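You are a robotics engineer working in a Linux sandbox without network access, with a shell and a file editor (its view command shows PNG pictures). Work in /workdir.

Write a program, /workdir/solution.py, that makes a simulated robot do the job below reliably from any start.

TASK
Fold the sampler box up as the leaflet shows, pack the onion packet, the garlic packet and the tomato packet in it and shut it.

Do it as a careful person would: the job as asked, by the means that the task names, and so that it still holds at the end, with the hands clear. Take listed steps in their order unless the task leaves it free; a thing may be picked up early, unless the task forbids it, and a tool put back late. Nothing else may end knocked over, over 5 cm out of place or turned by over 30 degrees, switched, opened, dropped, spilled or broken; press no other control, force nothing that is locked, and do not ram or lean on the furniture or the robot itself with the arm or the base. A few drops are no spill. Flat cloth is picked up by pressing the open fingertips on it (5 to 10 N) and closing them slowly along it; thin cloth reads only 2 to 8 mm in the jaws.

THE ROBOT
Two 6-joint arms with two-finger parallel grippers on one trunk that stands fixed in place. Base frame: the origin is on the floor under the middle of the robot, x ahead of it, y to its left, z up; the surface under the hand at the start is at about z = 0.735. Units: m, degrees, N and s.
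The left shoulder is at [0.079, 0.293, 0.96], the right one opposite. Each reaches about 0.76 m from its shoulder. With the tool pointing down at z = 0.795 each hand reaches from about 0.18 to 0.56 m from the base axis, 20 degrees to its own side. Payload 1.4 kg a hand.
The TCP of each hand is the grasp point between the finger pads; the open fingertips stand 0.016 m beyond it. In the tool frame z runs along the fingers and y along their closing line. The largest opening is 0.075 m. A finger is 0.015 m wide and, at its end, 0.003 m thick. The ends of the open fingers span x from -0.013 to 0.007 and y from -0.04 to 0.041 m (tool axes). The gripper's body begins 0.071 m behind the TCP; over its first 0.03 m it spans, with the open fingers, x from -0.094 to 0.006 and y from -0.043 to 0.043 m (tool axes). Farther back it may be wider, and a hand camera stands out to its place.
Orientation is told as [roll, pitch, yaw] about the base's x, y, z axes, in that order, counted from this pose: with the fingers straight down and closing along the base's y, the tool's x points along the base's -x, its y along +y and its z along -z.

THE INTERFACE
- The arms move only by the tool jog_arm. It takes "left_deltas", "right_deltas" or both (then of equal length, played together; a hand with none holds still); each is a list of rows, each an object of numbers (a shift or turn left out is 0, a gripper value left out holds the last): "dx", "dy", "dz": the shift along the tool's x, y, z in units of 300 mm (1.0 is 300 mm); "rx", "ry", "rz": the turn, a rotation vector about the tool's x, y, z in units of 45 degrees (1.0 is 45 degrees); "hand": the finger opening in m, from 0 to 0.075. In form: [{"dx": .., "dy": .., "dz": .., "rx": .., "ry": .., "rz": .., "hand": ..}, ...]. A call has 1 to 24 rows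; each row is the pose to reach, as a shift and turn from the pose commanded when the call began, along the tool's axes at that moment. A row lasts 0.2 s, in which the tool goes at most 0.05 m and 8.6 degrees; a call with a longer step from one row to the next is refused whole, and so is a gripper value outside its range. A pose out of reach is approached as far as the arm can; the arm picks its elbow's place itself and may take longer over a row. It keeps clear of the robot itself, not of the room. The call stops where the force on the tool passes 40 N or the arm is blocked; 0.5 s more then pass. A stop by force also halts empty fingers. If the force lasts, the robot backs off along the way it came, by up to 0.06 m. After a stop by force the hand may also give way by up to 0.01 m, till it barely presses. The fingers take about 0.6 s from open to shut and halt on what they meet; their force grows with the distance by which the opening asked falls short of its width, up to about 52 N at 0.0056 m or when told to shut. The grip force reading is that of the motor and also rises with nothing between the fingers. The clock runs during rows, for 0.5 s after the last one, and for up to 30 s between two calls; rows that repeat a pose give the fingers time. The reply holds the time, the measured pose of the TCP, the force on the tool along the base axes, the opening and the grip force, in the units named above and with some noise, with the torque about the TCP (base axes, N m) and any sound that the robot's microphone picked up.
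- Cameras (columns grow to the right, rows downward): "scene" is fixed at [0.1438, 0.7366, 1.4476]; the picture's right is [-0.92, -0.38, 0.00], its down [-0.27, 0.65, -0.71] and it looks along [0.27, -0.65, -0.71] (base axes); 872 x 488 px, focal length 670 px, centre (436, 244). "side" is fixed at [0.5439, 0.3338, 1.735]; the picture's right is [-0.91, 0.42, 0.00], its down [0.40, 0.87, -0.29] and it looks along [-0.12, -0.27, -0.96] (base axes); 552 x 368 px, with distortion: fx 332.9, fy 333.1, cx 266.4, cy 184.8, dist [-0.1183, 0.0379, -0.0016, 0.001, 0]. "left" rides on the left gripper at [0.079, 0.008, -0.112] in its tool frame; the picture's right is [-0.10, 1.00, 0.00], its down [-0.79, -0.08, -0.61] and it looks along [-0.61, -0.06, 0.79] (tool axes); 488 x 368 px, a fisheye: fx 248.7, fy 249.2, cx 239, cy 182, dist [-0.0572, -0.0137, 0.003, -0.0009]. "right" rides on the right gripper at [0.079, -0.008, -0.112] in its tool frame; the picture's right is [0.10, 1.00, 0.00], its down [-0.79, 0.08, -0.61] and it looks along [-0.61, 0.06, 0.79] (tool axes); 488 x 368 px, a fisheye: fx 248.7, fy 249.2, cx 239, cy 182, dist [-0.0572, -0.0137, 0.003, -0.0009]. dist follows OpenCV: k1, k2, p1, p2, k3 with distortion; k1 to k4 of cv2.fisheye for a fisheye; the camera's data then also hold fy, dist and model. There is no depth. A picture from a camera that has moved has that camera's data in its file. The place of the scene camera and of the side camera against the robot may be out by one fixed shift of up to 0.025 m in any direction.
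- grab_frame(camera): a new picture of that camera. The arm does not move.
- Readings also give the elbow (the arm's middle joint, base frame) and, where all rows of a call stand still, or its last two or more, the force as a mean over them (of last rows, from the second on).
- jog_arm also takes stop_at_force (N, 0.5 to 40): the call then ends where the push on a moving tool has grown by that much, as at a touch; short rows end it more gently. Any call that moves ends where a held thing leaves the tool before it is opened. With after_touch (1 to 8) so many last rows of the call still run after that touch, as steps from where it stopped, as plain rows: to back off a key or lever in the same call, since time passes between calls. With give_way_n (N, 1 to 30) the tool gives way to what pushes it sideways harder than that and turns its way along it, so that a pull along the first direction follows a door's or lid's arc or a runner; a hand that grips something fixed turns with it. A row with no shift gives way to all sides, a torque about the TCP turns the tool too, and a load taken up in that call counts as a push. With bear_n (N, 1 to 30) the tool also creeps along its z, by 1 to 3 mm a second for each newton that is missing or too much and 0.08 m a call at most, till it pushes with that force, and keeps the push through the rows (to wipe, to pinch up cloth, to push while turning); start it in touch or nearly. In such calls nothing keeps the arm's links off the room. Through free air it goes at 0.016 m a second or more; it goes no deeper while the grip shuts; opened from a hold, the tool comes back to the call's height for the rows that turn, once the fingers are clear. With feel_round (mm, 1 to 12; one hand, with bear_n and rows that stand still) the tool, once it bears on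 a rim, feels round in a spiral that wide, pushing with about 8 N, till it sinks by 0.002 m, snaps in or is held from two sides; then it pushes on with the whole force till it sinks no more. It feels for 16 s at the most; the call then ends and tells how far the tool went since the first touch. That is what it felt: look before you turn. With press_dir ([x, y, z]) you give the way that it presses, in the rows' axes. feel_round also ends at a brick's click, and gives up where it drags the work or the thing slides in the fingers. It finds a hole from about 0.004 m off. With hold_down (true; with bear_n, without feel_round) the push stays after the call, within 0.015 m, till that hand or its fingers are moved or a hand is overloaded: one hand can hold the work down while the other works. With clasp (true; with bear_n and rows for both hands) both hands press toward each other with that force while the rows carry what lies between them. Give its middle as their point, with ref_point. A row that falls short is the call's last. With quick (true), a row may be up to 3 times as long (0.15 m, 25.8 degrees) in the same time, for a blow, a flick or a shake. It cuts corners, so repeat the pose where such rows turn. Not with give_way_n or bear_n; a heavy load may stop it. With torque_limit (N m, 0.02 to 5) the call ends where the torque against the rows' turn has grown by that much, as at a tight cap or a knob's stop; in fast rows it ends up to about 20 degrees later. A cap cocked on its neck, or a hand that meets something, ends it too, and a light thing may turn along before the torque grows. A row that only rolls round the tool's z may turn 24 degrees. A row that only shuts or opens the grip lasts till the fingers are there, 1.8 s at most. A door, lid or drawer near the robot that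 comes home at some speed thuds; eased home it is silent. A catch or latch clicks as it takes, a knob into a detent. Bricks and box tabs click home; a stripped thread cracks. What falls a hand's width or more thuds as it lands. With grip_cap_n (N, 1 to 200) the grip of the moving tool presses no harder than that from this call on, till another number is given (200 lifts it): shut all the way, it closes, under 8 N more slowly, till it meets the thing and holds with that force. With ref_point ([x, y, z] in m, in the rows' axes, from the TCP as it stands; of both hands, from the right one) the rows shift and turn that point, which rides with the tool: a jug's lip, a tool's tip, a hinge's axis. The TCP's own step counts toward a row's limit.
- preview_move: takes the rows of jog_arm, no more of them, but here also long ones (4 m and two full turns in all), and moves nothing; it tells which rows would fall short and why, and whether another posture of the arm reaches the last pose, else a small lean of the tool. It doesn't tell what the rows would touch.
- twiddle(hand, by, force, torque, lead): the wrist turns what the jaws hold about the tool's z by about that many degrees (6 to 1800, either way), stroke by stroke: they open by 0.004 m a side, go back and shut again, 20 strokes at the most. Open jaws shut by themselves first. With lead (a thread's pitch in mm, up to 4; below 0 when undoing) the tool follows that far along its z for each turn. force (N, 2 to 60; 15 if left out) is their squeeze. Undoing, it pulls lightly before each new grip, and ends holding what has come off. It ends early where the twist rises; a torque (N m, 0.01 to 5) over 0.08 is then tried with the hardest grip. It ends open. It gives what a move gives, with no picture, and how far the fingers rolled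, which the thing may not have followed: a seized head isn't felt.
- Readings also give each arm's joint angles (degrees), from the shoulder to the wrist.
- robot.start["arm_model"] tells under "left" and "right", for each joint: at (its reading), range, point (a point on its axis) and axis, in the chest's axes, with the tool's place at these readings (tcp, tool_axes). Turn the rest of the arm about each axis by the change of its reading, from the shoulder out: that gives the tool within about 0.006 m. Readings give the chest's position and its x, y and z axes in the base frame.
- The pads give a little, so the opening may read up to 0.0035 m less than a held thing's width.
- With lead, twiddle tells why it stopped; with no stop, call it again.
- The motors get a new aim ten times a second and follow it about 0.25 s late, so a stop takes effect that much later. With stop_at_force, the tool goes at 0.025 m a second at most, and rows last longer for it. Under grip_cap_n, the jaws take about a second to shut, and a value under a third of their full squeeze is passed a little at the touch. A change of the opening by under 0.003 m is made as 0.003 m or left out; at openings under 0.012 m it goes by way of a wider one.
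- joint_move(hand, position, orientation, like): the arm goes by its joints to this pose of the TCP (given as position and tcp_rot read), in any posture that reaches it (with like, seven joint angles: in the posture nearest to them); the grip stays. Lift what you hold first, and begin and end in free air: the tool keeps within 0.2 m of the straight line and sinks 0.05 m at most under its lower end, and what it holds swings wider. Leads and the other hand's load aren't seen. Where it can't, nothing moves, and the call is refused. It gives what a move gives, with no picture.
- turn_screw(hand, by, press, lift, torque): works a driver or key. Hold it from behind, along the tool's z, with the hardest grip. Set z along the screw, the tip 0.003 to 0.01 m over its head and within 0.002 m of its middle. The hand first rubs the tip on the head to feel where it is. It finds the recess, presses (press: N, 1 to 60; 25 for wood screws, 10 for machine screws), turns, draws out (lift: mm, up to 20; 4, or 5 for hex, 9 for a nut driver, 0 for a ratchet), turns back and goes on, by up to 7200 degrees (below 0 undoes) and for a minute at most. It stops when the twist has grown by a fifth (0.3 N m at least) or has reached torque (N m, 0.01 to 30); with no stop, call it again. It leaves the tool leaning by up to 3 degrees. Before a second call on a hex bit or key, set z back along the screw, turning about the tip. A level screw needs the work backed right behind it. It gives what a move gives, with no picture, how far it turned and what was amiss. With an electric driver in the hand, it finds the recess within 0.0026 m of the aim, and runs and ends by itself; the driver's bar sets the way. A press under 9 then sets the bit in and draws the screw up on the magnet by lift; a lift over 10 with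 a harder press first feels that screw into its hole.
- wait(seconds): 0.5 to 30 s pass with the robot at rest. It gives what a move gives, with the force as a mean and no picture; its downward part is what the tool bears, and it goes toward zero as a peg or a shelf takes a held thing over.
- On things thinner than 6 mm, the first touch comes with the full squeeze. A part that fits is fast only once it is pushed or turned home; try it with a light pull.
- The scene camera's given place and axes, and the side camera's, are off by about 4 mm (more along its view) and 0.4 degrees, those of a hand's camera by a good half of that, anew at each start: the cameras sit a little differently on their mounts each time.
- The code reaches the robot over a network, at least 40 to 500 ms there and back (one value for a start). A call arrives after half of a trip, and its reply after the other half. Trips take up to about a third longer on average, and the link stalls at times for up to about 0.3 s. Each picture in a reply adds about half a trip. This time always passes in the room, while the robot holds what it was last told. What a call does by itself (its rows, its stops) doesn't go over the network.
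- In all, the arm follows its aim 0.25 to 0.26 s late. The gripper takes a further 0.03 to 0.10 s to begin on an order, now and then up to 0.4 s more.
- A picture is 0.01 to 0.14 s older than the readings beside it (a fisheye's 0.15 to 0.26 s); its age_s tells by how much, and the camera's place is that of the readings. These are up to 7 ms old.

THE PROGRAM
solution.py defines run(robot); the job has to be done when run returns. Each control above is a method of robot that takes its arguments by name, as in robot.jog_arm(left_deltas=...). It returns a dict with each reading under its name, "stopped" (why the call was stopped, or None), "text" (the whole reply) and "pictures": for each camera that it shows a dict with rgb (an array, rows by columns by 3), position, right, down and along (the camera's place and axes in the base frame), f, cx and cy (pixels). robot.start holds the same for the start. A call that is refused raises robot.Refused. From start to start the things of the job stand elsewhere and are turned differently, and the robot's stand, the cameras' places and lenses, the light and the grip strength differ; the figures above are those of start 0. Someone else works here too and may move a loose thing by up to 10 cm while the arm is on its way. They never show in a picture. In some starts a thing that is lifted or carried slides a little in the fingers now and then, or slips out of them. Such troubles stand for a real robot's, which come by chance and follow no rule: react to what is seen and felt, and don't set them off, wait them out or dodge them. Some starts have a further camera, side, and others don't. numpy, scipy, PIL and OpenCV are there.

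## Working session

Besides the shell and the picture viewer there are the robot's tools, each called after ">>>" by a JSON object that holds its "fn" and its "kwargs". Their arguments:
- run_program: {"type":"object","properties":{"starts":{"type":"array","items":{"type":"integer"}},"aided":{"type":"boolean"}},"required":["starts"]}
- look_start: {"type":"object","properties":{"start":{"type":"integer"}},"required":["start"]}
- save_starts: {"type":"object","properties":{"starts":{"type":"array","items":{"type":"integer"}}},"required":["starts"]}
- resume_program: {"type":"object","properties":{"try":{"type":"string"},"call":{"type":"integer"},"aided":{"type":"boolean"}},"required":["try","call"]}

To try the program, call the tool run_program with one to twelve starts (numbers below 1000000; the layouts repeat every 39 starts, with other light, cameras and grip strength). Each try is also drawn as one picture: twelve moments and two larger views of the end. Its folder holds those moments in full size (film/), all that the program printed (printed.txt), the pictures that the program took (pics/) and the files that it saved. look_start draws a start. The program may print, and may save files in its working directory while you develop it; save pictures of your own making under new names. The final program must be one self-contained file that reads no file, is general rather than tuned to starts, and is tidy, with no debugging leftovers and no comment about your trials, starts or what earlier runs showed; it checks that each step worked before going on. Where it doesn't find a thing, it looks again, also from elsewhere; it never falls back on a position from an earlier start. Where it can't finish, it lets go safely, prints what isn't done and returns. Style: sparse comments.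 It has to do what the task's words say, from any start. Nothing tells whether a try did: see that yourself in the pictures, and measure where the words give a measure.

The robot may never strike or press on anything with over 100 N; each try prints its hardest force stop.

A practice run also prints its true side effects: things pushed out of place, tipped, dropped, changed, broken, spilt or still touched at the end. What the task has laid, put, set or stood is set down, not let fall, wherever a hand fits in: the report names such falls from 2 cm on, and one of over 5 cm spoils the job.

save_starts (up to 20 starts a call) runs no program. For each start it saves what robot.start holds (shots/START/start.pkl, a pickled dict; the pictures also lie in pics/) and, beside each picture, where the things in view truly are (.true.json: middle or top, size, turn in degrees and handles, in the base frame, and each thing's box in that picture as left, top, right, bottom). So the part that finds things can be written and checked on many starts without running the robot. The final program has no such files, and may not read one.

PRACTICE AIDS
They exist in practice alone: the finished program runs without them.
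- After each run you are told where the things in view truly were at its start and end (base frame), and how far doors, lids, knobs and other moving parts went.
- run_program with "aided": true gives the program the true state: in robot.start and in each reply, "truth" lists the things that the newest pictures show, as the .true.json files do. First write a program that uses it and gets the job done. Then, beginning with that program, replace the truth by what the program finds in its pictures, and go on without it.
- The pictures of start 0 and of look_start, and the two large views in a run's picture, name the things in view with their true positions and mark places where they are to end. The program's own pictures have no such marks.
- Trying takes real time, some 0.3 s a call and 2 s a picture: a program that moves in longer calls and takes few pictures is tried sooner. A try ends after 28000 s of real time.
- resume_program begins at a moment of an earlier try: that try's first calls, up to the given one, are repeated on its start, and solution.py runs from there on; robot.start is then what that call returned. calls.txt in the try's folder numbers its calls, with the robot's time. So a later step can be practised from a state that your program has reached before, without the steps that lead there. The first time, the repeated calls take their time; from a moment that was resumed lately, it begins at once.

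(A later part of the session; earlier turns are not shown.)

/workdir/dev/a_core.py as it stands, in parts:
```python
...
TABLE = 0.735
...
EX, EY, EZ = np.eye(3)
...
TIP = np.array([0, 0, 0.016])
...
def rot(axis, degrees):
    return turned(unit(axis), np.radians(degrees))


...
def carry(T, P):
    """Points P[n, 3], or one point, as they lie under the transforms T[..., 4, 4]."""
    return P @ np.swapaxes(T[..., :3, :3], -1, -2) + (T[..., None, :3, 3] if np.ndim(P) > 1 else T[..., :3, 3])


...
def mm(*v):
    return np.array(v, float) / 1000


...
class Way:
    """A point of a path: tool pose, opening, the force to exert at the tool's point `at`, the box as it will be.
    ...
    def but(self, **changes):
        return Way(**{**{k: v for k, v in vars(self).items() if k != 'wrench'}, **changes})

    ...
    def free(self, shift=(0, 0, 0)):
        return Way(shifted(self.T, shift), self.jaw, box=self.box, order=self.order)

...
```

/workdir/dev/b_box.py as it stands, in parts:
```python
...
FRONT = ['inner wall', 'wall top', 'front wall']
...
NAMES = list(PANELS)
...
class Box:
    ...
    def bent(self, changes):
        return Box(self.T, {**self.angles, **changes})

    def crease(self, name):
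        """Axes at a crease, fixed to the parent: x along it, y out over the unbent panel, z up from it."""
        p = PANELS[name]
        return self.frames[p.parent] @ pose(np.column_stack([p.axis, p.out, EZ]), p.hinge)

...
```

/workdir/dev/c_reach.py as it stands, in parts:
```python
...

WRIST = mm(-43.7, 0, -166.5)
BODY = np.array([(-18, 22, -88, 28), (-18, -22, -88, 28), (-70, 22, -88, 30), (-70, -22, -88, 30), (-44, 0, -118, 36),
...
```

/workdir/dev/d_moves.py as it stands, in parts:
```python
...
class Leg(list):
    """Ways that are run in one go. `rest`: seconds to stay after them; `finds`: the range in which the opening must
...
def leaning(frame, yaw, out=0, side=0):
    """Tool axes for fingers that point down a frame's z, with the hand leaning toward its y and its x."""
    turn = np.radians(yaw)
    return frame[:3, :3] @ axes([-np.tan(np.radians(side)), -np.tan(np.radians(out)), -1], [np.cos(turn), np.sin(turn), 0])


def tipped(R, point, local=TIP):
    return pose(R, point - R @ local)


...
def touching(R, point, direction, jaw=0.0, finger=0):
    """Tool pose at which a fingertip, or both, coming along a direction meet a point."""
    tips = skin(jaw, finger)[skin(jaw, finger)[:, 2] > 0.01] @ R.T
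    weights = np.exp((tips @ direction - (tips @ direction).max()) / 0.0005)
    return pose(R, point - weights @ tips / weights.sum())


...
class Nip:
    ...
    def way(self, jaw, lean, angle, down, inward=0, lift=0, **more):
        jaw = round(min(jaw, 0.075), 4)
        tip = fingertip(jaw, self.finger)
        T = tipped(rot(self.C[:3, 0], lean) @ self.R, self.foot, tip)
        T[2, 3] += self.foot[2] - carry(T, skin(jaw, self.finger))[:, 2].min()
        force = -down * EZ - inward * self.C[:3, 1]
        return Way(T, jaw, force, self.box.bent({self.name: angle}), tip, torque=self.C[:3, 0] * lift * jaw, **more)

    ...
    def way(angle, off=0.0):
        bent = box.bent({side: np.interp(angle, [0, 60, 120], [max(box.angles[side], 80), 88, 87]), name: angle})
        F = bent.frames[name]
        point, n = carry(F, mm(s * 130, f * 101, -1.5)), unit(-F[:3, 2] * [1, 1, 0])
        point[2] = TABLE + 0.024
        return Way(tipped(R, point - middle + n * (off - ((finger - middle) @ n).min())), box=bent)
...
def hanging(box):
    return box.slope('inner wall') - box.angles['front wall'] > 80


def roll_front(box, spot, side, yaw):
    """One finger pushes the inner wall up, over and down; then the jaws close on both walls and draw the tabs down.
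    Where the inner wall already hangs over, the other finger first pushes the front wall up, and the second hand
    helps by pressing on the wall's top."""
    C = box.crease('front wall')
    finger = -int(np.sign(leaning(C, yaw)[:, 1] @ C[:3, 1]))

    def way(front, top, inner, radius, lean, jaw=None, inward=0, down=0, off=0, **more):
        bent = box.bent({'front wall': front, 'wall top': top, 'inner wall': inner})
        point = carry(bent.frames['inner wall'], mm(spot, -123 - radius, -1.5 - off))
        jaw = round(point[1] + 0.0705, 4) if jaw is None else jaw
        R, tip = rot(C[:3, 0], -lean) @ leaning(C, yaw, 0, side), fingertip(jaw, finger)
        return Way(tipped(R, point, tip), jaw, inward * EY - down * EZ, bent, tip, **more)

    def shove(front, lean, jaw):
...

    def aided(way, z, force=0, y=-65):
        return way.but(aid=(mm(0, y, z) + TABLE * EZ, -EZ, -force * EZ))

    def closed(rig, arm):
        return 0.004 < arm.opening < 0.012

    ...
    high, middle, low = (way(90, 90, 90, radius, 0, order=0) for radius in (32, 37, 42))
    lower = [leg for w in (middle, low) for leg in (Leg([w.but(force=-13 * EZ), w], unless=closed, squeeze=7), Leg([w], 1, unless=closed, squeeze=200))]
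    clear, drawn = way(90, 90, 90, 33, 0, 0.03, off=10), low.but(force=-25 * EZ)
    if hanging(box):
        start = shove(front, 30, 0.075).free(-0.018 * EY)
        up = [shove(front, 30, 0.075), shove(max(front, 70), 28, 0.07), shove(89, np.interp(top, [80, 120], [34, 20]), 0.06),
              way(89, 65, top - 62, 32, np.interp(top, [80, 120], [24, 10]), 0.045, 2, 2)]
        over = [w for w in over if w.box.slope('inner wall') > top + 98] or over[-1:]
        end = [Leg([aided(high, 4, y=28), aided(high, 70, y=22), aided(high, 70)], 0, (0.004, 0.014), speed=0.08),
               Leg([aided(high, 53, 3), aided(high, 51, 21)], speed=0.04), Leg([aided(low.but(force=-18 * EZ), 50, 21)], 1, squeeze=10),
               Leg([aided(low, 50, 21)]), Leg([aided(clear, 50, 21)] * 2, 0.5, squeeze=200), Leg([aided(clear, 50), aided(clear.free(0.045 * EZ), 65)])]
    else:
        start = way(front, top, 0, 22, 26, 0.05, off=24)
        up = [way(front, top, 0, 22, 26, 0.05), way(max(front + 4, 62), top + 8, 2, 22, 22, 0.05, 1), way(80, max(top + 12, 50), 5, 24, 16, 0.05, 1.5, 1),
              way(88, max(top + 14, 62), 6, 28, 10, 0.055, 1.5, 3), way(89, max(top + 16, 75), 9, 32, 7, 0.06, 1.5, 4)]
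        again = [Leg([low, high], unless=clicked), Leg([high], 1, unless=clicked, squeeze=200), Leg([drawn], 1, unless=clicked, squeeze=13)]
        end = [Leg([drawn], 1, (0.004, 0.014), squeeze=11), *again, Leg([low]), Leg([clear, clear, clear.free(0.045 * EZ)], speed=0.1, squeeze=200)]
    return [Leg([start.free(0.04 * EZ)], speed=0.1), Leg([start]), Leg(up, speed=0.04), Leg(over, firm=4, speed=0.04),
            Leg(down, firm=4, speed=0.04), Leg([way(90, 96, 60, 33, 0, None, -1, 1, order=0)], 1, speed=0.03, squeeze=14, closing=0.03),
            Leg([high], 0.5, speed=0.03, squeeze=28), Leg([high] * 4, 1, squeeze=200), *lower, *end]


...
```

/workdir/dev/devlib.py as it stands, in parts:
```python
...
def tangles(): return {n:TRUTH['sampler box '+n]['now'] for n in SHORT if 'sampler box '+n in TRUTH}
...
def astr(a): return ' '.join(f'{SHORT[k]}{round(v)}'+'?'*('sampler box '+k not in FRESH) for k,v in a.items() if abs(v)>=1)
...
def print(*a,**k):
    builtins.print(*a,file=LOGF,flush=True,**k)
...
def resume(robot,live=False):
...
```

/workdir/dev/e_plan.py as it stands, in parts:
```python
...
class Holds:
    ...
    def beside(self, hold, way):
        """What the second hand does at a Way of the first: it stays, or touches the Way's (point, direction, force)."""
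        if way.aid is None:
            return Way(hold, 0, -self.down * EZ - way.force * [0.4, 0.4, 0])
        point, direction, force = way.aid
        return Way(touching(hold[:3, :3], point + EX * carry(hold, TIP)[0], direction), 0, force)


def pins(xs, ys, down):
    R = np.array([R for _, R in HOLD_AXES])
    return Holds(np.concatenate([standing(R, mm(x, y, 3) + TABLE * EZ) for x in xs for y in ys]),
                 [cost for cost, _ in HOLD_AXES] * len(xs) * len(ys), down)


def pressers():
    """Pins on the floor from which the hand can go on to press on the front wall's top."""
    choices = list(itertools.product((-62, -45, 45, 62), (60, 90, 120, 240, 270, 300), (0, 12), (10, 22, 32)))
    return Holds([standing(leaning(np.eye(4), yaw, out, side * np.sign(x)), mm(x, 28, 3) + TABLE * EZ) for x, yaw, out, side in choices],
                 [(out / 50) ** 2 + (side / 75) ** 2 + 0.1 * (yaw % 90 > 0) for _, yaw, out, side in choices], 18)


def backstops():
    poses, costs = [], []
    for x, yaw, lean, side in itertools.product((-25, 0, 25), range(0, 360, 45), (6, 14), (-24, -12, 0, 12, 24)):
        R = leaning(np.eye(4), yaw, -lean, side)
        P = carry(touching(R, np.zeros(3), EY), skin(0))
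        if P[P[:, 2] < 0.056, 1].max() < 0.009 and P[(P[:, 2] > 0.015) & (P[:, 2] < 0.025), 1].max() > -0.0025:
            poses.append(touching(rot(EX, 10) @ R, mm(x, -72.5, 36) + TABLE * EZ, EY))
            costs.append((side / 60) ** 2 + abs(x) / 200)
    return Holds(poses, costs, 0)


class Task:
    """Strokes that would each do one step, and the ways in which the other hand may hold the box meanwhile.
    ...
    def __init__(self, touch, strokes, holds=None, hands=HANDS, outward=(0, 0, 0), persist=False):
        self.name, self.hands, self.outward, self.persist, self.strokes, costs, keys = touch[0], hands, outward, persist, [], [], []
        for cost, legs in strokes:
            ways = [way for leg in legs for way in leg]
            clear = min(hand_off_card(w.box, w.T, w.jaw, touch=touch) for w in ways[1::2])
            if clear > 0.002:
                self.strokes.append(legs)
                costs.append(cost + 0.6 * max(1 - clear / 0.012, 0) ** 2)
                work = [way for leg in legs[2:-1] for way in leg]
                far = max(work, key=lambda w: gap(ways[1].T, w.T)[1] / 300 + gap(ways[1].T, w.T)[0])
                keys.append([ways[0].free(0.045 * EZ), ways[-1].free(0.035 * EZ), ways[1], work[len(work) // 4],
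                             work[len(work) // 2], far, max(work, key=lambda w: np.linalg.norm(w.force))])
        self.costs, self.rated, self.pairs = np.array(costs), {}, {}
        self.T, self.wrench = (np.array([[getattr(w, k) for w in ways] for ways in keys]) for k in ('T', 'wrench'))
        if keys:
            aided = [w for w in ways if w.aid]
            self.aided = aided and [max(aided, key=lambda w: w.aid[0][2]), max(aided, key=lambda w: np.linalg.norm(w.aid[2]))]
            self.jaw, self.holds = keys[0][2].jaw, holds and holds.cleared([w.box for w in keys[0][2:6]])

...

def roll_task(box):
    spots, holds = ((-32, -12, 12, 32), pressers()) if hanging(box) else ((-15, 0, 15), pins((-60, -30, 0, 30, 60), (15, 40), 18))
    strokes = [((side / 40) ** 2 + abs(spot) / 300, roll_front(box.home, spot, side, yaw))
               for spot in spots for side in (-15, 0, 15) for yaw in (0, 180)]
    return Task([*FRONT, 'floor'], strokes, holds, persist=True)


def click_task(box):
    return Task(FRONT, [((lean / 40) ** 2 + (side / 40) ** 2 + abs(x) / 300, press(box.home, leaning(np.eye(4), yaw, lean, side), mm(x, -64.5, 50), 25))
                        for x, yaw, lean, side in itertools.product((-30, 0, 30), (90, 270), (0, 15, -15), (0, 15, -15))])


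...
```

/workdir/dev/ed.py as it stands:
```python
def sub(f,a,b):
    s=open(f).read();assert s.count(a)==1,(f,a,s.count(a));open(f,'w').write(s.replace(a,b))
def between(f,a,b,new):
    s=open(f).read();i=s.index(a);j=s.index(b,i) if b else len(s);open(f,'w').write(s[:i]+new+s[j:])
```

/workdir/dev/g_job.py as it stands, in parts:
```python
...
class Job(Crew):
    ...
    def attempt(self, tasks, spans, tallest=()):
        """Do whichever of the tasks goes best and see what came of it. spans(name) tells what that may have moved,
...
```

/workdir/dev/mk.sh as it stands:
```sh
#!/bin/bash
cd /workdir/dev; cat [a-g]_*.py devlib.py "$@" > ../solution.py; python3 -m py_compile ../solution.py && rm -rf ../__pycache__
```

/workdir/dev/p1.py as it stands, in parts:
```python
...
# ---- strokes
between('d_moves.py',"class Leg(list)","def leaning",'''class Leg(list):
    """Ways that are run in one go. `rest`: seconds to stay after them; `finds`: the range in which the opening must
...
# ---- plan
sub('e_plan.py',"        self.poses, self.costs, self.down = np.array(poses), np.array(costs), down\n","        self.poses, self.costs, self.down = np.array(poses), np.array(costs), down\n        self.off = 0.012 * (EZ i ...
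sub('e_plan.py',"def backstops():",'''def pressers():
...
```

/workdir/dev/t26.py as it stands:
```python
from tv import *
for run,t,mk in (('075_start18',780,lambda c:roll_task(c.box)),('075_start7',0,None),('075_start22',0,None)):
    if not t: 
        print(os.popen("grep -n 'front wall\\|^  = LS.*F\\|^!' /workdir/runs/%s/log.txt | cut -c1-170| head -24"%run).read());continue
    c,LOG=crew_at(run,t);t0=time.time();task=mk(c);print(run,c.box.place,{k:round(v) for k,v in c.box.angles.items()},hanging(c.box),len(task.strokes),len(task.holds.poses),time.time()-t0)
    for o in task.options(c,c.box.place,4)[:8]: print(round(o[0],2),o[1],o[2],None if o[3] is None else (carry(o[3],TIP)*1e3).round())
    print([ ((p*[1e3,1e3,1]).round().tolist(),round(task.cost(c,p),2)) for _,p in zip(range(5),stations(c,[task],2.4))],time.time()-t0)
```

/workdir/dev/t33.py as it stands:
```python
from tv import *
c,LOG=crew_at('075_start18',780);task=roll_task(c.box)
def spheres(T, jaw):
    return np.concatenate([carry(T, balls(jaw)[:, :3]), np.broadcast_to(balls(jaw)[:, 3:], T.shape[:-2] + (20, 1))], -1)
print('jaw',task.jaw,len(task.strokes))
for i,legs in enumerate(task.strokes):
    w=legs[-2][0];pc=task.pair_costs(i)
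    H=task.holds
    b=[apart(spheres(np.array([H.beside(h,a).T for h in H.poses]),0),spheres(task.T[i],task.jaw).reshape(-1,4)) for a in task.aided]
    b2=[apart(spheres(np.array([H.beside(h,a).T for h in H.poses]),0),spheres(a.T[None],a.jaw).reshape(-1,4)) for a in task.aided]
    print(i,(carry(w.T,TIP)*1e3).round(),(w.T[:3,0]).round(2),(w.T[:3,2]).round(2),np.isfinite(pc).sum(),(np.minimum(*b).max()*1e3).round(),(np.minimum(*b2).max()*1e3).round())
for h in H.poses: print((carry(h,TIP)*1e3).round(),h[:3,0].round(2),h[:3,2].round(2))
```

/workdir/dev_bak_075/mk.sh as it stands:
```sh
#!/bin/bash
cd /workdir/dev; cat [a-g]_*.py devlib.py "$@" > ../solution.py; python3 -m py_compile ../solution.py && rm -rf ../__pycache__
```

```bash
cd /workdir/dev && cat t23.py tl.py; python3 t23.py '075_start*' 2>&1 | cut -c1-260 | head -50
```

```text
import pickle,sys,glob,numpy as np
for d in sorted(sum([glob.glob('/workdir/runs/%s_start*'%r) for r in sys.argv[1:]],[])):
    try: s,LOG,C=pickle.load(open(d+'/log.pkl','rb'))[:3]
    except Exception: continue
    TT={};o=[];last=None;tmax=0;imax=0;pre=(-1,-1);on=False
    for e in LOG:
        r=e['r'];TT.update({t['name']:t for t in r.get('truth',[])})
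        if 'sampler box inner wall' not in TT: continue
        F,T,I=(TT['sampler box '+k]['now'] for k in ('front wall','wall top','inner wall'))
        if F<10: pre=(T,I)
        ck='click' in r['text'] and 'heard' in r['text']
        if (F>80 and T+I>140) or on:
            on=F>80
            j=min(r['left_opening'],r['right_opening'],key=lambda v:abs(v-.01)+(v<.002))
            k='%.0f/%.0f'%(T,I)+('' if F>80 else ' F%.0f;'%F)+('*' if ck else '')
            if last is None or abs(T-last[0])+abs(I-last[1])>3 or ck: o.append(k)
            last=(T,I)
            if ck: break
    if o: print(d.split('/')[-1],'pre %.0f/%.0f:'%pre,*o[:16])
import pickle,sys,numpy as np
from scipy.spatial.transform import Rotation as R
s,LOG,C=pickle.load(open(sys.argv[1]+'/log.pkl','rb'))[:3]
SH={'left side':'LS','right side':'RS','left back ear':'LB','right back ear':'RB','left front ear':'LF','right front ear':'RF','front wall':'F','wall top':'T','inner wall':'I','back wall':'B','lid':'L','left lid wing':'LW','right lid wing':'RW','lid flap':'P'}
t0,t1=float(sys.argv[2]),float(sys.argv[3]);show=sys.argv[4].split(',') if len(sys.argv)>4 else [];TT={};I=lambda v:','.join(str(int(round(x))) for x in v)
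off=np.array([float(x) for x in sys.argv[5].split(',')]+[0])/1e3 if len(sys.argv)>5 else 0
for e in LOG:
    r=e['r'];T={t['name']:t for t in r.get('truth',[])};TT.update(T);b=TT.get('sampler box')
    if t0<=r['t']<=t1:
        Rb=R.from_euler('z',b['yaw'],degrees=True).as_matrix();o=[]
        for h,a in e['arms'].items():
            tip=lambda T:T[:3,3]+T[:3,2]*.016
            o.append('| %s %s j%.1f g%.0f e%s F%s'%(h[0],I((tip(a['tool'])-off-[*b['centre'][:2],.735])@Rb*1e3),r[h+'_opening']*1e3,r[h+'_grip_force'],I((tip(a['tool'])-tip(a['goal']))@Rb*1e3),I(np.array(r[h+'_force'])@Rb)))
        print(r['t'],I(np.array(b['centre'])*1e3),round(b['yaw']),round(b['tilt']),*['%s%.0f%s'%(v,TT['sampler box '+k]['now'],'?'*('sampler box '+k not in T)) for k,v in SH.items() if v in show and 'sampler box '+k in TT],*o,*[l for l in r['text'].splitlines() if 'heard' in l])
```

```bash
cd /workdir/dev && python3 t23.py 075 074 073 072 2>&1 | cut -c1-220 | head -50
```

```text
072_start0 pre -1/-1: 90/90
073_start0 pre -1/-1: 90/90
074_start14 pre 67/8: 96/64 77/90 69/110 81/100*
074_start2 pre 66/4: 98/57 97/60 86/78 81/85 71/109 85/96*
074_start26 pre 67/3: 98/60 97/62 87/76 69/111 73/107 75/104 80/98*
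074_start28 pre 77/5: 94/66 81/86 71/102 71/109 82/98*
074_start4 pre 63/8: 98/59 76/91 70/110 76/105 77/102 79/100 89/90*
075_start18 pre 69/4: 98/61 96/63 82/82 80/85 70/110 46/62 F50; 47/96 52/90 46/62 F51; 46/95 52/89 46/62 F51; 46/96 52/89 46/62 F51; 47/96
075_start19 pre 76/2: 98/58 97/60 90/71 71/109 86/95*
075_start22 pre 8/63: 34/111 36/118 37/124 46/124 55/123 57/122 60/120 34/75 F60; 38/104 32/72 F57; 38/104 43/106 51/114 56/121 34/75 F65; 37/103
075_start28 pre 72/8: 98/42 97/61 79/87 69/108 82/99*
075_start37 pre 69/2: 97/62 85/79 71/110 85/96*
075_start39 pre 68/3: 98/58 96/61 71/101 71/109 83/98*
075_start7 pre 8/63: 73/99 70/108 68/112 34/70 F72; 39/105 46/111 59/119 32/73 F71; 40/106 46/112 58/121 32/74 F68; 39/106 46/114 58/121 32/74 F70;
```

```bash
cd /workdir/dev && cat ed.py && python3 - <<'E'
from ed import *
sub('e_plan.py','''        point, direction, force = way.aid
        return Way(touching(hold[:3, :3], point + EX * carry(hold, TIP)[0], direction), 0, force)
''','''        (point, direction, force), x = way.aid, carry(hold, TIP)[0]
        aside = np.sign(x) * point[0]
        return Way(touching(rot(EY, 200 * aside) @ hold[:3, :3], np.r_[aside or x, point[1:]], direction), 0, force)
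''')
sub('e_plan.py','''        """What the second hand does at a Way of the first: it stays, or touches the Way's (point, direction, force)."""''',
'''        """What the second hand does at a Way of the first: it stays, or touches the Way's (point, direction, force).
        The point's x, unless it is 0, tells how far toward its own side the hand moves and leans."""''')
sub('d_moves.py','''    def aided(way, z, force=0, y=-65):
        return way.but(aid=(mm(0, y, z) + TABLE * EZ, -EZ, -force * EZ))''','''    def aided(way, z, force=0, x=72, y=-65):
        return way.but(aid=(mm(x, y, z) + TABLE * EZ, -EZ, -force * EZ))''')
sub('d_moves.py','aided(high, 4, y=28), aided(high, 70, y=22), aided(high, 70)]','aided(high, 4, 0, 0, 28), aided(high, 66, 0, 0, 28), aided(high, 70, y=22), aided(high, 70)]')
sub('e_plan.py',"return Task([*FRONT, 'floor'], strokes, holds, persist=True)","return Task([*FRONT, 'floor', 'left front ear', 'right front ear'], strokes, holds, persist=True)")
sub('e_plan.py',"self.aided = aided and [max(aided, key=lambda w: w.aid[0][2]),","self.aided = aided and [max(aided[::-1], key=lambda w: w.aid[0][2]),")
E
python3 t33.py | head -30; python3 t26.py | head -12
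```

```text
def sub(f,a,b):
    s=open(f).read();assert s.count(a)==1,(f,a,s.count(a));open(f,'w').write(s.replace(a,b))
def between(f,a,b,new):
    s=open(f).read();i=s.index(a);j=s.index(b,i) if b else len(s);open(f,'w').write(s[:i]+new+s[j:])
jaw 0.075 22
0 [-32. -65. 751.] [-1.   0.   0.3] [-0.3  0.  -1. ] 0 -14.0 -14.0
1 [-32. -65. 751.] [ 1.  -0.  -0.3] [-0.3  0.  -1. ] 0 -29.0 -14.0
2 [-32. -65. 751.] [-1.  0.  0.] [ 0.  0. -1.] 0 4.0 -14.0
3 [-32. -65. 751.] [ 1. -0.  0.] [ 0.  0. -1.] 2 5.0 -14.0
4 [-32. -65. 751.] [-1.   0.  -0.3] [ 0.3  0.  -1. ] 0 33.0 -14.0
5 [-12. -65. 751.] [-1.   0.   0.3] [-0.3  0.  -1. ] 0 5.0 -14.0
6 [-12. -65. 751.] [ 1.  -0.  -0.3] [-0.3  0.  -1. ] 0 -10.0 -14.0
7 [-12. -65. 751.] [-1.  0.  0.] [ 0.  0. -1.] 0 -16.0 -14.0
8 [-12. -65. 751.] [ 1. -0.  0.] [ 0.  0. -1.] 1 -13.0 -14.0
9 [-12. -65. 751.] [-1.   0.  -0.3] [ 0.3  0.  -1. ] 0 13.0 -14.0
10 [-12. -65. 751.] [ 1.  -0.   0.3] [ 0.3  0.  -1. ] 3 28.0 -14.0
11 [ 12. -65. 751.] [-1.   0.   0.3] [-0.3  0.  -1. ] 0 28.0 -14.0
12 [ 12. -65. 751.] [ 1.  -0.  -0.3] [-0.3  0.  -1. ] 0 13.0 -14.0
13 [ 12. -65. 751.] [-1.  0.  0.] [ 0.  0. -1.] 0 -13.0 -14.0
14 [ 12. -65. 751.] [ 1. -0.  0.] [ 0.  0. -1.] 0 -16.0 -14.0
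15 [ 12. -65. 751.] [-1.   0.  -0.3] [ 0.3  0.  -1. ] 0 -10.0 -14.0
16 [ 12. -65. 751.] [ 1.  -0.   0.3] [ 0.3  0.  -1. ] 2 5.0 -14.0
17 [ 32. -65. 751.] [ 1.  -0.  -0.3] [-0.3  0.  -1. ] 0 33.0 -14.0
18 [ 32. -65. 751.] [-1.  0.  0.] [ 0.  0. -1.] 0 5.0 -14.0
19 [ 32. -65. 751.] [ 1. -0.  0.] [ 0.  0. -1.] 0 4.0 -14.0
20 [ 32. -65. 751.] [-1.   0.  -0.3] [ 0.3  0.  -1. ] 0 -29.0 -14.0
21 [ 32. -65. 751.] [ 1.  -0.   0.3] [ 0.3  0.  -1. ] 1 -14.0 -14.0
[-62.  28. 739.] [-0.5  0.9 -0.1] [ 0.2  0.  -1. ]
[-62.  28. 740.] [-0.5  0.8 -0.3] [ 0.2 -0.2 -1. ]
[-45.  28. 740.] [ 0.   1.  -0.2] [ 0.2 -0.2 -1. ]
[-45.  28. 740.] [ 0.1  1.  -0.2] [ 0.4 -0.2 -0.9]
[-45.  28. 739.] [-0.5  0.9 -0.1] [ 0.2  0.  -1. ]
[-45.  28. 740.] [-0.4  0.9 -0.2] [ 0.4  0.  -0.9]
[-45.  28. 740.] [-0.5  0.8 -0.3] [ 0.2 -0.2 -1. ]
075_start18 [  0.4   0.1 -17.8] {'front wall': 49, 'wall top': 47, 'inner wall': 63, 'back wall': 0, 'lid': 0, 'lid flap': 0, 'left side': 82, 'left front ear': 69, 'left back ear': 84, 'left lid wing': 0, 'right side': 81, 'right front ear': 69, 'right back ear': 69, 'right lid wing': 0} True 22 19 0.33640098571777344
[] 1.0312249660491943
26:  = LS80/78 LF69/69 | off:  | 406,133,-161 err 10,-8,0 tilt 0 cpu 1.7
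35:! stopped in row 15 (left hand): the held thing left the tool LS78 RS79 LB69 RB69 LF69 RF68 T7 I15 t 507.4
43:  = LS68/72 RS74/71 F40/41 T26/6 | off: I0/23 | 406,138,-161 err 8,-6,-1 tilt 0 cpu 5.1
45:! stopped in row 5 (left hand): the force on the tool passed its limit at 43 N (the readings are from after the stop) LS89 RS89 LB69 RB69 LF89 RF89 F86 T77 I60 t 680.4
46:  = LS86/81 RS80/80 F51/52 T39/48 | off: LF69/80 RF68/80 I54/38 | 404,143,-161 err 10,-7,-1 tilt 0 cpu 8.4
48:! stopped in row 6 (left hand): the force on the tool passed its limit at 40 N (the readings are from after the stop) LS76 RS76 LB69 RB69 LF90 RF90 F90 T-4 I12 t 754.3
49:  = LS76/76 RS77/75 F50/52 T37/18 | off: LF69/77 RF68/76 I10/28 | 406,144,-162 err 9,-7,0 tilt 0 cpu 8.3
51:  = LS83/81 RS80/80 F50/53 T47/28 | off: LF69/80 RF68/80 I46/65 | 407,144,-162 err 11,-7,-1 tilt 0 cpu 9.0
53:  = LS82/81 RS81/80 F51/53 T52/28 | off: LF69/80 RF68/80 I46/71 | 407,144,-162 err 11,-7,0 tilt 0 cpu 9.7
55:  = LS82/81 RS81/80 F50/53 T46/28 | off: LF69/80 RF68/80 I54/71 | 407,145,-161 err 10,-7,-1 tilt 0 cpu 9.6
```

```bash
cd /workdir/dev && sed -n '/^class Way/,/^class Camera/p' a_core.py
```

```text
class Way:
    """A point of a path: tool pose, opening, the force to exert at the tool's point `at`, the box as it will be.
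    `order` is the opening to ask for where the jaws are to squeeze; `aid` tells the other hand's part (see Holds)."""

    def __init__(self, T, jaw=0.0, force=(0, 0, 0), box=None, at=TIP, speed=None, torque=0, order=None, aid=None):
        self.T, self.jaw, self.force, self.box, self.at, self.speed = T, jaw, np.array(force, float), box, at, speed
        self.torque, self.order, self.aid = np.zeros(3) + torque, order, aid
        self.wrench = np.r_[force, np.cross(T[:3, :3] @ at, force) + torque]

    @property
    def grip(self):
        return self.jaw if self.order is None else self.order

    def but(self, **changes):
        return Way(**{**{k: v for k, v in vars(self).items() if k != 'wrench'}, **changes})

    def moved(self, G):
        return self.but(T=G @ self.T, force=G[:3, :3] @ self.force, torque=G[:3, :3] @ self.torque)

    def free(self, shift=(0, 0, 0)):
        return Way(shifted(self.T, shift), self.jaw, box=self.box, order=self.order)

    def back(self, distance):
        return self.free(distance * unit(EZ - self.T[:3, 2]))


class Arm:
    """Kinematics of one arm, its commanded pose and what is known of its errors."""

    def __init__(self, name, start):
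        model, chest = start['arm_model'][name], np.array(start['chest position'])
        self.name = name
        self.at = np.radians(model['at'])[JOINTS]
        self.limits = np.radians(model['range'])[JOINTS]
        self.points = np.array(model['point'])[JOINTS] + chest
        self.axes = unit(np.array(model['axis'])[JOINTS])
        self.home = pose(Rot.from_matrix(np.array(model['tool_axes']).T).as_matrix(), np.array(model['tcp']) + chest)
        self.offset, self.seat = np.zeros(6), np.eye(4)
        self.lag = LAG.copy()
        self.read(start)
        self.let_go()

    def read(self, reply):
        n = self.name
        self.seen = pose(Rot.from_euler('xyz', reply[n + '_tcp_rot'], degrees=True).as_matrix() @ DOWN, reply[n + '_position'])
        coarse = np.radians(reply[n + '_joint angles'])[JOINTS]
        self.q = (coarse + self.ik(self.seen, coarse)[0]) / 2
        self.opening = reply[n + '_opening']
        self.force = np.array(reply.get(n + '_mean force', reply[n + '_force']))

    def fk(self, q, jacobian=False):
        R, t, A, P = np.broadcast_to(np.eye(3), q.shape[:-1] + (3, 3)), 0, [], []
        for axis, point, turn in zip(self.axes, self.points, np.moveaxis(q - self.at, -1, 0)):
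            A.append(R @ axis)
            P.append(R @ point + t)
            R = R @ turned(axis, turn)
            t = P[-1] - R @ point
        T = pose(R, t) @ self.home
        if not jacobian:
            return T
        A, D = np.stack(A, -1), T[..., :3, 3:] - np.stack(P, -1)
        return T, np.concatenate([np.cross(A, D, axis=-2), A], -2)

    def ik(self, T, q):
        for _ in range(40):
            now, J = self.fk(q, True)
            e = np.r_[T[:3, 3] - now[:3, 3], logm(T[:3, :3] @ now[:3, :3].T)]
            if np.abs(e).max() < 2e-5:
                return q, True
            step = np.linalg.solve(J.T @ J + 1e-5 * np.eye(6), J.T @ e)
            q = q + step * min(1, 0.4 / np.abs(step).max())
        return q, False

    def joints_for(self, T, q):
        q, ok = self.ik(T, q + self.offset)
        return q - self.offset, ok

    def reaching(self, T, q):
        """Joint angles within their limits that put the tool at a pose or close by."""
        q, ok = self.joints_for(T, q)
        within = np.clip(q, self.limits[:, 0] + 0.02, self.limits[:, 1] - 0.02)
        if not ok or np.abs(within - q).max() > 0.12:
            raise Trouble('the %s arm cannot reach %s' % (self.name, np.round(T[:3, 3], 3)))
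        return within

    @property
    def tool(self):
        return self.fk(self.q + self.offset)

    @property
    def goal(self):
        return self.fk(self.q_goal + self.offset)

    def lead(self, way):
        return np.where(way > 0, self.lag[1], -self.lag[0]) * way

    def learn(self):
        """At rest in free air, each joint's error shows how it lags here in the direction it last went."""
        self.lag = np.clip(self.lag + (np.outer([-1, 1], self.way) > 0.9) * (self.q_goal - self.q), LAG - 0.02, LAG + 0.02)

    def row(self, T):
        D = inv(self.cmd) @ T
        return dict(zip(('dx', 'dy', 'dz', 'rx', 'ry', 'rz'), np.r_[D[:3, 3] / 0.3, logm(D[:3, :3]) * 4 / np.pi].tolist()))

    def let_go(self):
        """After a call that was cut short, the command of either arm is about where it stands."""
        self.cmd, self.q_cmd, self.q_goal, self.synced = self.seen, self.q, self.q, False
        self.way, self.wrench, self.jaw = np.zeros(6), np.zeros(6), self.opening

    def bearable(self, q, wrench):
        """How far the joints yield to a load, and the share of it at which the arm does not yet count as blocked."""
        J = self.fk(q, True)[1]
        yielding = (J * wrench[..., None]).sum(-2) / STIFFNESS
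        share = 1 / np.maximum(1, np.linalg.norm((J[..., :3, :] * yielding[..., None, :]).sum(-1), axis=-1) / 0.095)
        return yielding * share[..., None], share

    def sag(self, q, wrench):
        return self.bearable(q, wrench)[0] if wrench.any() else 0


class Rig:
    """Moves both arms along paths, leading each joint by the lag that its friction causes."""

    def __init__(self, robot):
        self.robot = robot
        self.arms = {h: Arm(h, robot.start) for h in HANDS}
        self.cameras = [c for c in ('scene', 'side') if c in robot.start['pictures']]
        self.places, self.clicks = {}, 0

    def take(self, reply):
        self.reply = reply
        self.clicks += sum(line.count('click') for line in reply['text'].splitlines() if 'heard' in line)
        for arm in self.arms.values():
            arm.read(reply)
        return reply

    def jump(self, hand, T):
        """An absolute move, after which the commanded pose is known again."""
        arm = self.arms[hand]
        q, _ = arm.joints_for(T, arm.q)
        cmd = arm.fk(q)
        angles = Rot.from_matrix(cmd[:3, :3] @ DOWN).as_euler('xyz', degrees=True)
        try:
            self.take(self.robot.joint_move(hand=hand, position=cmd[:3, 3].tolist(), orientation=angles.tolist()))
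        except self.robot.Refused as refusal:
            raise Trouble(str(refusal))
        arm.cmd, arm.q_cmd, arm.q_goal, arm.wrench, arm.synced = cmd, q, q, np.zeros(6), True
        arm.way = np.clip((q - arm.q) / arm.lag[1], -1, 1)

    def send(self, rows, **options):
        """rows: for each hand a list of (joint command, opening)."""
        count = max(len(r) for r in rows.values())
        rows = {h: r + [r[-1]] * (count - len(r)) for h, r in rows.items()}
        last = {h: (self.arms[h].q_cmd, self.arms[h].cmd) for h in rows}
        steps = {h: [] for h in rows}
        for i in range(count):
            gaps = [gap(last[h][1], self.arms[h].fk(rows[h][i][0])) for h in rows]
            n = int(max(max(d / 0.045, a / 7.8) for d, a in gaps)) + 1
            for h in rows:
                q0, (q1, jaw) = last[h][0], rows[h][i]
                for k in range(1, n + 1):
                    q = q0 + (q1 - q0) * k / n
                    steps[h].append((q, self.arms[h].fk(q), jaw))
                last[h] = steps[h][-1][:2]
        for i in range(0, len(steps[next(iter(rows))]), 24):
            call = {}
            for h in rows:
                arm, call[h + '_deltas'] = self.arms[h], []
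                for q, T, jaw in steps[h][i:i + 24]:
                    row = arm.row(T)
                    if abs(jaw - arm.jaw) > 1e-6:
                        row['hand'] = arm.jaw = float(np.clip(jaw, 0, 0.075))
                    call[h + '_deltas'].append(row)
                arm.q_cmd, arm.cmd = q, T
            reply = self.take(self.robot.jog_arm(**call, **options))
            amiss = reply['stopped'] or next((line for line in reply['text'].splitlines() if 'out of reach' in line), None)
            if amiss:
                for arm in self.arms.values():
                    arm.let_go()
                raise Trouble(amiss)

    def move(self, speed=0.12, turn=35, squeeze=None, closing=0.08, **paths):
        """Follow equally long lists of Ways, with one hand or both."""
        last = {h: Way(self.arms[h].goal, self.arms[h].jaw, self.arms[h].wrench[:3]) for h in paths}
        for h in paths:
            last[h].wrench = self.arms[h].wrench
        q, steps = {h: self.arms[h].q_goal for h in paths}, {h: [] for h in paths}
        for ways in zip(*paths.values()):
            ways, seconds = dict(zip(paths, ways)), 0.1
            for h, way in ways.items():
                d, a = gap(last[h].T, way.T)
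                d += np.linalg.norm(way.force - last[h].force) / 500
                seconds = max(seconds, d / (way.speed or speed), a / turn, abs(way.grip - last[h].grip) / closing)
            n = int(seconds * 5 + 0.99)
            for h, way in ways.items():
                arm, old = self.arms[h], last[h]
                for s in np.arange(1, n + 1) / n:
                    q[h] = arm.reaching(blend(old.T, way.T, s), q[h])
                    steps[h].append((q[h], old.grip + (way.grip - old.grip) * s, old.wrench + (way.wrench - old.wrench) * s))
            last = ways
        self.follow(steps, **({'grip_cap_n': squeeze} if squeeze else {}))

    def allowed(self, **paths):
        """Whether the robot would go through these Ways without falling short."""
        call = {}
        for h, ways in paths.items():
            arm, q, call[h + '_deltas'] = self.arms[h], self.arms[h].q_goal, []
            for way in ways[:24]:
                q, _ = arm.joints_for(way.T, q)
                call[h + '_deltas'].append(arm.row(arm.fk(q + arm.sag(q, 1.15 * way.wrench))))
        return 'would fall short' not in self.robot.preview_move(**call)['text']

    def follow(self, steps, **options):
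        """steps: for each hand a list of (joint angles, opening, wrench to exert)."""
        rows = {}
        for h in steps:
            arm, rows[h] = self.arms[h], []
            for q, jaw, wrench in steps[h]:
                arm.way = np.clip(arm.way + (q - arm.q_goal) / np.radians(0.12), -1, 1)
                rows[h].append((q + arm.lead(arm.way) + arm.sag(q, wrench), jaw))
                arm.q_goal, arm.wrench = q, wrench
            rows[h].append(rows[h][-1])
        self.send(rows, **options)

    def grip(self, hand, opening, **options):
        self.send({hand: [(self.arms[hand].q_cmd, opening)] * 2}, **options)

    def rest(self, seconds):
        self.take(self.robot.wait(seconds=seconds))

    def picture(self, camera):
        cam = Camera(self.robot.grab_frame(camera=camera)['pictures'][camera], self.arms.get(camera))
        cam.T = self.places.get(camera, cam.T)
        cam.links = np.vstack([limb(arm, arm.tool, 0)[1][:7] for arm in self.arms.values() if arm is not cam.arm])
        return cam


# ---------------------------------------------------------------- cameras

class Camera:
```

```bash
cd /workdir/dev && python3 - <<'E'
from ed import *
between('e_plan.py','def pressers():','def backstops():','')
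sub('e_plan.py','''        (point, direction, force), x = way.aid, carry(hold, TIP)[0]
        aside = np.sign(x) * point[0]
        return Way(touching(rot(EY, 200 * aside) @ hold[:3, :3], np.r_[aside or x, point[1:]], direction), 0, force)
''','''        point, direction, force = way.aid
        return Way(touching(hold[:3, :3], point + EX * carry(hold, TIP)[0], direction), 0, force)
''')
sub('e_plan.py','''(point, direction, force).
        The point's x, unless it is 0, tells how far toward its own side the hand moves and leans."""''','''(point, direction, force)."""''')
sub('e_plan.py',"max(aided[::-1], key","max(aided, key")
between('e_plan.py','def roll_task(box):','def click_task','''def roll_task(box):
    strokes = [((side / 40) ** 2 + abs(spot) / 300, roll_front(box.home, spot, side, yaw))
               for spot in ((0,) if hanging(box) else (-15, 0, 15)) for side in (-15, 0, 15) for yaw in (0, 180)]
    ears = ['left front ear', 'right front ear'] * int(hanging(box))
    return Task([*FRONT, 'floor', *ears], strokes, pins((-60, -30, 0, 30, 60), (15, 40), 18), persist=True)


''')
sub('d_moves.py','''    Where the inner wall already hangs over, the other finger first pushes the front wall up, and the second hand
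    helps by pressing on the wall's top."""
    C = box.crease('front wall')
    finger = -int(np.sign(leaning(C, yaw)[:, 1] @ C[:3, 1]))
''','''    Where the inner wall already hangs over, the other finger first pushes the front wall up, and in the end the hand
    tips along the wall until its heel presses on the wall's top."""
    C = box.crease('front wall')
    finger, heel = -int(np.sign(leaning(C, yaw)[:, 1] @ C[:3, 1])), -np.sign(leaning(C, yaw)[0, 0])
    spot -= 42 * heel * hanging(box)
''')
between('d_moves.py','    def aided(way','    def closed(','''    def heeled(z, force, tilt=31):
        T = tipped(rot(EY, heel * tilt) @ leaning(C, yaw), mm(heel * 77, -65.5, z + 11) + TABLE * EZ, HEEL)
        return Way(T, 0.01, -force * EZ, box.bent(dict.fromkeys(NAMES, 0)), HEEL, order=0)

''')
between('d_moves.py',"        end = [Leg([aided(high","    else:\n        start = way(front, top","""        end = [Leg([high], 0, (0.004, 0.014), squeeze=8), Leg([heeled(60, 0, 27), heeled(53, 4)], speed=0.04, turn=20),
               Leg([heeled(50, 24)], 1, speed=0.03), Leg([heeled(54, 0), heeled(60, 0, 27), high], turn=25)]
""")
sub('d_moves.py',"""*again, Leg([low]), Leg([clear, clear, clear.free(0.045 * EZ)], speed=0.1, squeeze=200)]""","*again, Leg([low])]")
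sub('d_moves.py',"""squeeze=200), *lower, *end]""","""squeeze=200), *lower, *end,
            Leg([clear, clear, clear.free(0.045 * EZ)], speed=0.1, squeeze=200)]""")
sub('c_reach.py',"WRIST = mm(-43.7, 0, -166.5)","WRIST, HEEL = mm(-43.7, 0, -166.5), mm(-83, 0, -82)")
E
python3 t26.py | head -12; grep -n "^mark\|^>\|  = " ../runs/075_start22/log.txt | sed -n '/IW\|front wall/,$p' | head -8 | cut -c1-150;  grep  "^> front wall" ../runs/075_start{7,18}/log.txt | cut -c1-150
```

```text
075_start18 [  0.4   0.1 -17.8] {'front wall': 49, 'wall top': 47, 'inner wall': 63, 'back wall': 0, 'lid': 0, 'lid flap': 0, 'left side': 82, 'left front ear': 69, 'left back ear': 84, 'left lid wing': 0, 'right side': 81, 'right front ear': 69, 'right back ear': 69, 'right lid wing': 0} True 6 538 0.1638190746307373
0.8 right 0 [  0.  40. 739.]
0.85 right 0 [  0.  40. 740.]
1.07 right 5 [ 30.  40. 742.]
1.15 right 5 [-30.  40. 742.]
[([345.0, 125.0, -36.0], np.float64(0.56)), ([380.0, 125.0, -36.0], np.float64(0.57)), ([345.0, 170.0, -36.0], np.float64(0.7)), ([345.0, 170.0, -18.0], np.float64(0.85)), ([380.0, 170.0, -18.0], np.float64(1.05))] 0.8279433250427246
26:  = LS80/78 LF69/69 | off:  | 406,133,-161 err 10,-8,0 tilt 0 cpu 1.7
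35:! stopped in row 15 (left hand): the held thing left the tool LS78 RS79 LB69 RB69 LF69 RF68 T7 I15 t 507.4
43:  = LS68/72 RS74/71 F40/41 T26/6 | off: I0/23 | 406,138,-161 err 8,-6,-1 tilt 0 cpu 5.1
45:! stopped in row 5 (left hand): the force on the tool passed its limit at 43 N (the readings are from after the stop) LS89 RS89 LB69 RB69 LF89 RF89 F86 T77 I60 t 680.4
46:  = LS86/81 RS80/80 F51/52 T39/48 | off: LF69/80 RF68/80 I54/38 | 404,143,-161 err 10,-7,-1 tilt 0 cpu 8.4
48:! stopped in row 6 (left hand): the force on the tool passed its limit at 40 N (the readings are from after the stop) LS76 RS76 LB69 RB69 LF90 RF90 F90 T-4 I12 t 754.3
```

```bash
cd /workdir/dev && cat > mt.py <<'E'
import pickle,sys
run,t0,t1=sys.argv[1],float(sys.argv[2]),float(sys.argv[3])
M=pickle.load(open('/workdir/runs/%s/log.pkl'%run,'rb'))[3]
print(run,[(m['t'],list(m['spans'])[-1:]) for m in M if t0<m['t']<t1])
E
python3 mt.py 075_start22 750 950; python3 mt.py 075_start7 600 900; python3 mt.py 075_start18 600 800; sed -n 62,70p ../runs/075_start22/log.txt | cut -c1-150;sed -n 43,53p ../runs/075_start7/log.txt | cut -c1-150
```

```text
075_start22 [(751.4, ['wall top']), (784.9, []), (814.9, ['wall top']), (848.9, []), (904.8, ['wall top'])]
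075_start7 [(624.5, ['wall top']), (703.7, ['wall top']), (779.4, ['wall top']), (844.3, ['wall top'])]
075_start18 [(616.9, ['wall top']), (650.5, []), (684.5, ['wall top']), (724.4, []), (768.0, ['wall top'])]
> inner wall right z -42,31,-85 x 91,14,-40 hold -45,12,4 err 17,6,0 t 789.0 cpu 0.3
  = LS75/73 RS71/72 F43/44 T27/8 | off: I0/20 | 438,169,-90 err 17,4,0 tilt 0 cpu 5.7
> left side left z 7,0,-100 x 0,-100,0 hold None err 18,4,0 t 828.3 cpu 0.2
  =  | off: LS75/82 LF68/78 T27/8 I0/20 | 468,166,-108 err 11,3,0 tilt 0 cpu 0.6
  slid 9 485,170,-108 -> 479,169,-108
> inner wall left z 0,34,-94 x 100,0,0 hold 60,40,6 err 17,1,0 t 856.6 cpu 0.4
  = LS87/82 RS79/81 F48/51 T48/33 | off: LF68/81 RF69/80 I57/72 | 469,166,-109 err 19,4,0 tilt 0 cpu 9.4
> inner wall left z 0,50,-87 x 100,0,0 hold 60,40,6 err 22,3,0 t 923.1 cpu 0.5
! stopped in row 4 (left hand): the held thing left the tool LS85 RS85 LB68 RB68 LF89 RF89 F89 T38 I104 t 938.7
  = LS68/72 RS74/71 F40/41 T26/6 | off: I0/23 | 406,138,-161 err 8,-6,-1 tilt 0 cpu 5.1
> inner wall left z 0,34,-94 x 100,0,0 hold 30,40,3 err 9,-8,-1 t 635.5 cpu 0.3
! stopped in row 5 (left hand): the force on the tool passed its limit at 43 N (the readings are from after the stop) LS89 RS89 LB69 RB69 LF89 RF89 F8
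  = LS86/81 RS80/80 F51/52 T39/48 | off: LF69/80 RF68/80 I54/38 | 404,143,-161 err 10,-7,-1 tilt 0 cpu 8.4
> inner wall left z 0,50,-87 x 100,0,0 hold 30,40,5 err 12,-8,-1 t 719.3 cpu 0.5
! stopped in row 6 (left hand): the force on the tool passed its limit at 40 N (the readings are from after the stop) LS76 RS76 LB69 RB69 LF90 RF90 F9
  = LS76/76 RS77/75 F50/52 T37/18 | off: LF69/77 RF68/76 I10/28 | 406,144,-162 err 9,-7,0 tilt 0 cpu 8.3
> inner wall left z -26,33,-91 x 97,9,-24 hold 30,40,5 err 11,-9,0 t 794.3 cpu 0.3
  = LS83/81 RS80/80 F50/53 T47/28 | off: LF69/80 RF68/80 I46/65 | 407,144,-162 err 11,-7,-1 tilt 0 cpu 9.0
> inner wall left z -26,48,-84 x 97,13,-22 hold 30,40,3 err 11,-11,-1 t 862.0 cpu 0.5
  = LS82/81 RS81/80 F51/53 T52/28 | off: LF69/80 RF68/80 I46/71 | 407,144,-162 err 11,-7,0 tilt 0 cpu 9.7
```

```bash
cd /workdir/dev && python3 thaw.py 075_start22 904.8 075_start7 703.7 075_start18 768.0 && cat > x1.py <<'E'
def main(robot):
    crew=resume(robot);VERBOSE[0]=1
    spans = {'left side': (65, 95), 'right side': (65, 95), 'front wall': (0, 95), 'wall top': (0, 185)}
    for _ in range(2):
        crew.attempt([roll_task(crew.box)], lambda name: spans)
        if crew.box.angles['front wall']>78: break
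    print(astr(tangles()))
E
./mk.sh x1.py st.py; ls ../runs | tail -2
```

```text
075_start22 call ['600'] t 904.8
075_start7 call ['443'] t 703.7
075_start18 call ['491'] t 768.0
075_start7
075_start9
```

>>> {"fn": "resume_program", "kwargs": {"try": "075_start22", "call": 600, "aided": true}}

```text
start 22: the program ran to its end; ended at 1046 s after 94 calls; force stops 1, the hardest at 41 N; side effects: none; picture: runs/076_start22/film.png
truly, at the start (base frame, m): sampler box middle [0.524, 0.219, 0.736], turned -37.0 degrees; onion packet middle [0.43, -0.214, 0.751], turned 82.0 degrees; sampler box inside top [0.525, 0.221, 0.738], turned -37.0 degrees; garlic packet middle [0.438, -0.126, 0.751], turned 85.0 degrees; tomato packet middle [0.446, -0.039, 0.751], turned 88.0 degrees; sampler box left front ear middle [0.371, 0.215, 0.736], turned to -0.0 degrees (shut 90.0, open 0.0); sampler box left side middle [0.428, 0.291, 0.736], turned to 0.0 degrees (shut 90.0, open 0.0); sampler box wall top middle [0.453, 0.123, 0.736], turned to -0.0 degrees (shut 90.0, open 0.0); sampler box front wall middle [0.469, 0.145, 0.736], turned to -0.0 degrees (shut 90.0, open 0.0); sampler box inner wall middle [0.437, 0.102, 0.736], turned to 0.0 degrees (shut 90.0, open 0.0); sampler box left back ear middle [0.483, 0.365, 0.736], turned to 0.0 degrees (shut 90.0, open 0.0); sampler box back wall middle [0.58, 0.294, 0.736], turned to -0.0 degrees (shut 90.0, open 0.0); sampler box right front ear middle [0.564, 0.072, 0.736], turned to -0.0 degrees (shut 90.0, open 0.0); sampler box right side middle [0.621, 0.148, 0.736], turned to 0.0 degrees (shut 90.0, open 0.0); sampler box left lid wing middle [0.545, 0.432, 0.736], turned to 0.0 degrees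 (shut 90.0, open 0.0); sampler box lid middle [0.632, 0.364, 0.736], turned to -0.0 degrees (shut 90.0, open 0.0)
truly, at the end (base frame, m): sampler box middle [0.481, 0.168, 0.736], turned -108.0 degrees; onion packet middle [0.43, -0.214, 0.751], turned 82.0 degrees; sampler box inside top [0.483, 0.168, 0.738], turned -108.0 degrees; garlic packet middle [0.438, -0.126, 0.751], turned 85.0 degrees; tomato packet middle [0.446, -0.039, 0.751], turned 88.0 degrees; sampler box inner wall middle [0.379, 0.202, 0.781], turned to 71.3 degrees (shut 90.0, open 0.0); sampler box wall top middle [0.372, 0.205, 0.758], turned to 20.1 degrees (shut 90.0, open 0.0); sampler box right front ear middle [0.385, 0.119, 0.767], turned to 68.8 degrees (shut 90.0, open 0.0); sampler box front wall middle [0.395, 0.197, 0.746], turned to 23.5 degrees (shut 90.0, open 0.0); sampler box left front ear middle [0.433, 0.265, 0.766], turned to 68.6 degrees (shut 90.0, open 0.0); sampler box right side middle [0.449, 0.07, 0.759], turned to 73.0 degrees (shut 90.0, open 0.0); sampler box left side middle [0.514, 0.266, 0.759], turned to 74.8 degrees (shut 90.0, open 0.0); sampler box right back ear middle [0.532, 0.065, 0.765], turned to 56.4 degrees (shut 90.0, open 0.0); sampler box left back ear middle [0.578, 0.22, 0.766], turned to 67.9 degrees (shut 90.0, open 0.0); sampler box back wall middle [0.569, 0.139, 0.739], turned to 6.3 degrees (shut 90.0, open 0.0); packet tray middle [0.438, -0.126, 0.74], turned -5.0 degrees
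truly, parts that move: sampler box left front ear turns from 90 (shut) to 0 (open) degrees: -0 at the start, -20 to 124 on the way, 68.6 at the end; sampler box left side turns from 90 (shut) to 0 (open) degrees: 0 at the start, 0 to 145.4 on the way, 74.8 at the end; sampler box wall top turns from 90 (shut) to 0 (open) degrees: -0 at the start, -0.3 to 60.3 on the way, 20.1 at the end; sampler box front wall turns from 90 (shut) to 0 (open) degrees: -0 at the start, -0.9 to 91.3 on the way, 23.5 at the end; sampler box inner wall turns from 90 (shut) to 0 (open) degrees: 0 at the start, -11.4 to 123.9 on the way, 71.3 at the end; sampler box left back ear turns from 90 (shut) to 0 (open) degrees: 0 at the start, -20.3 to 124.6 on the way, 67.9 at the end; sampler box back wall turns from 90 (shut) to 0 (open) degrees: -0 at the start, -1.1 to 26.2 on the way, 6.3 at the end; sampler box right front ear turns from 90 (shut) to 0 (open) degrees: -0 at the start, -3.9 to 124.3 on the way, 68.8 at the end
```

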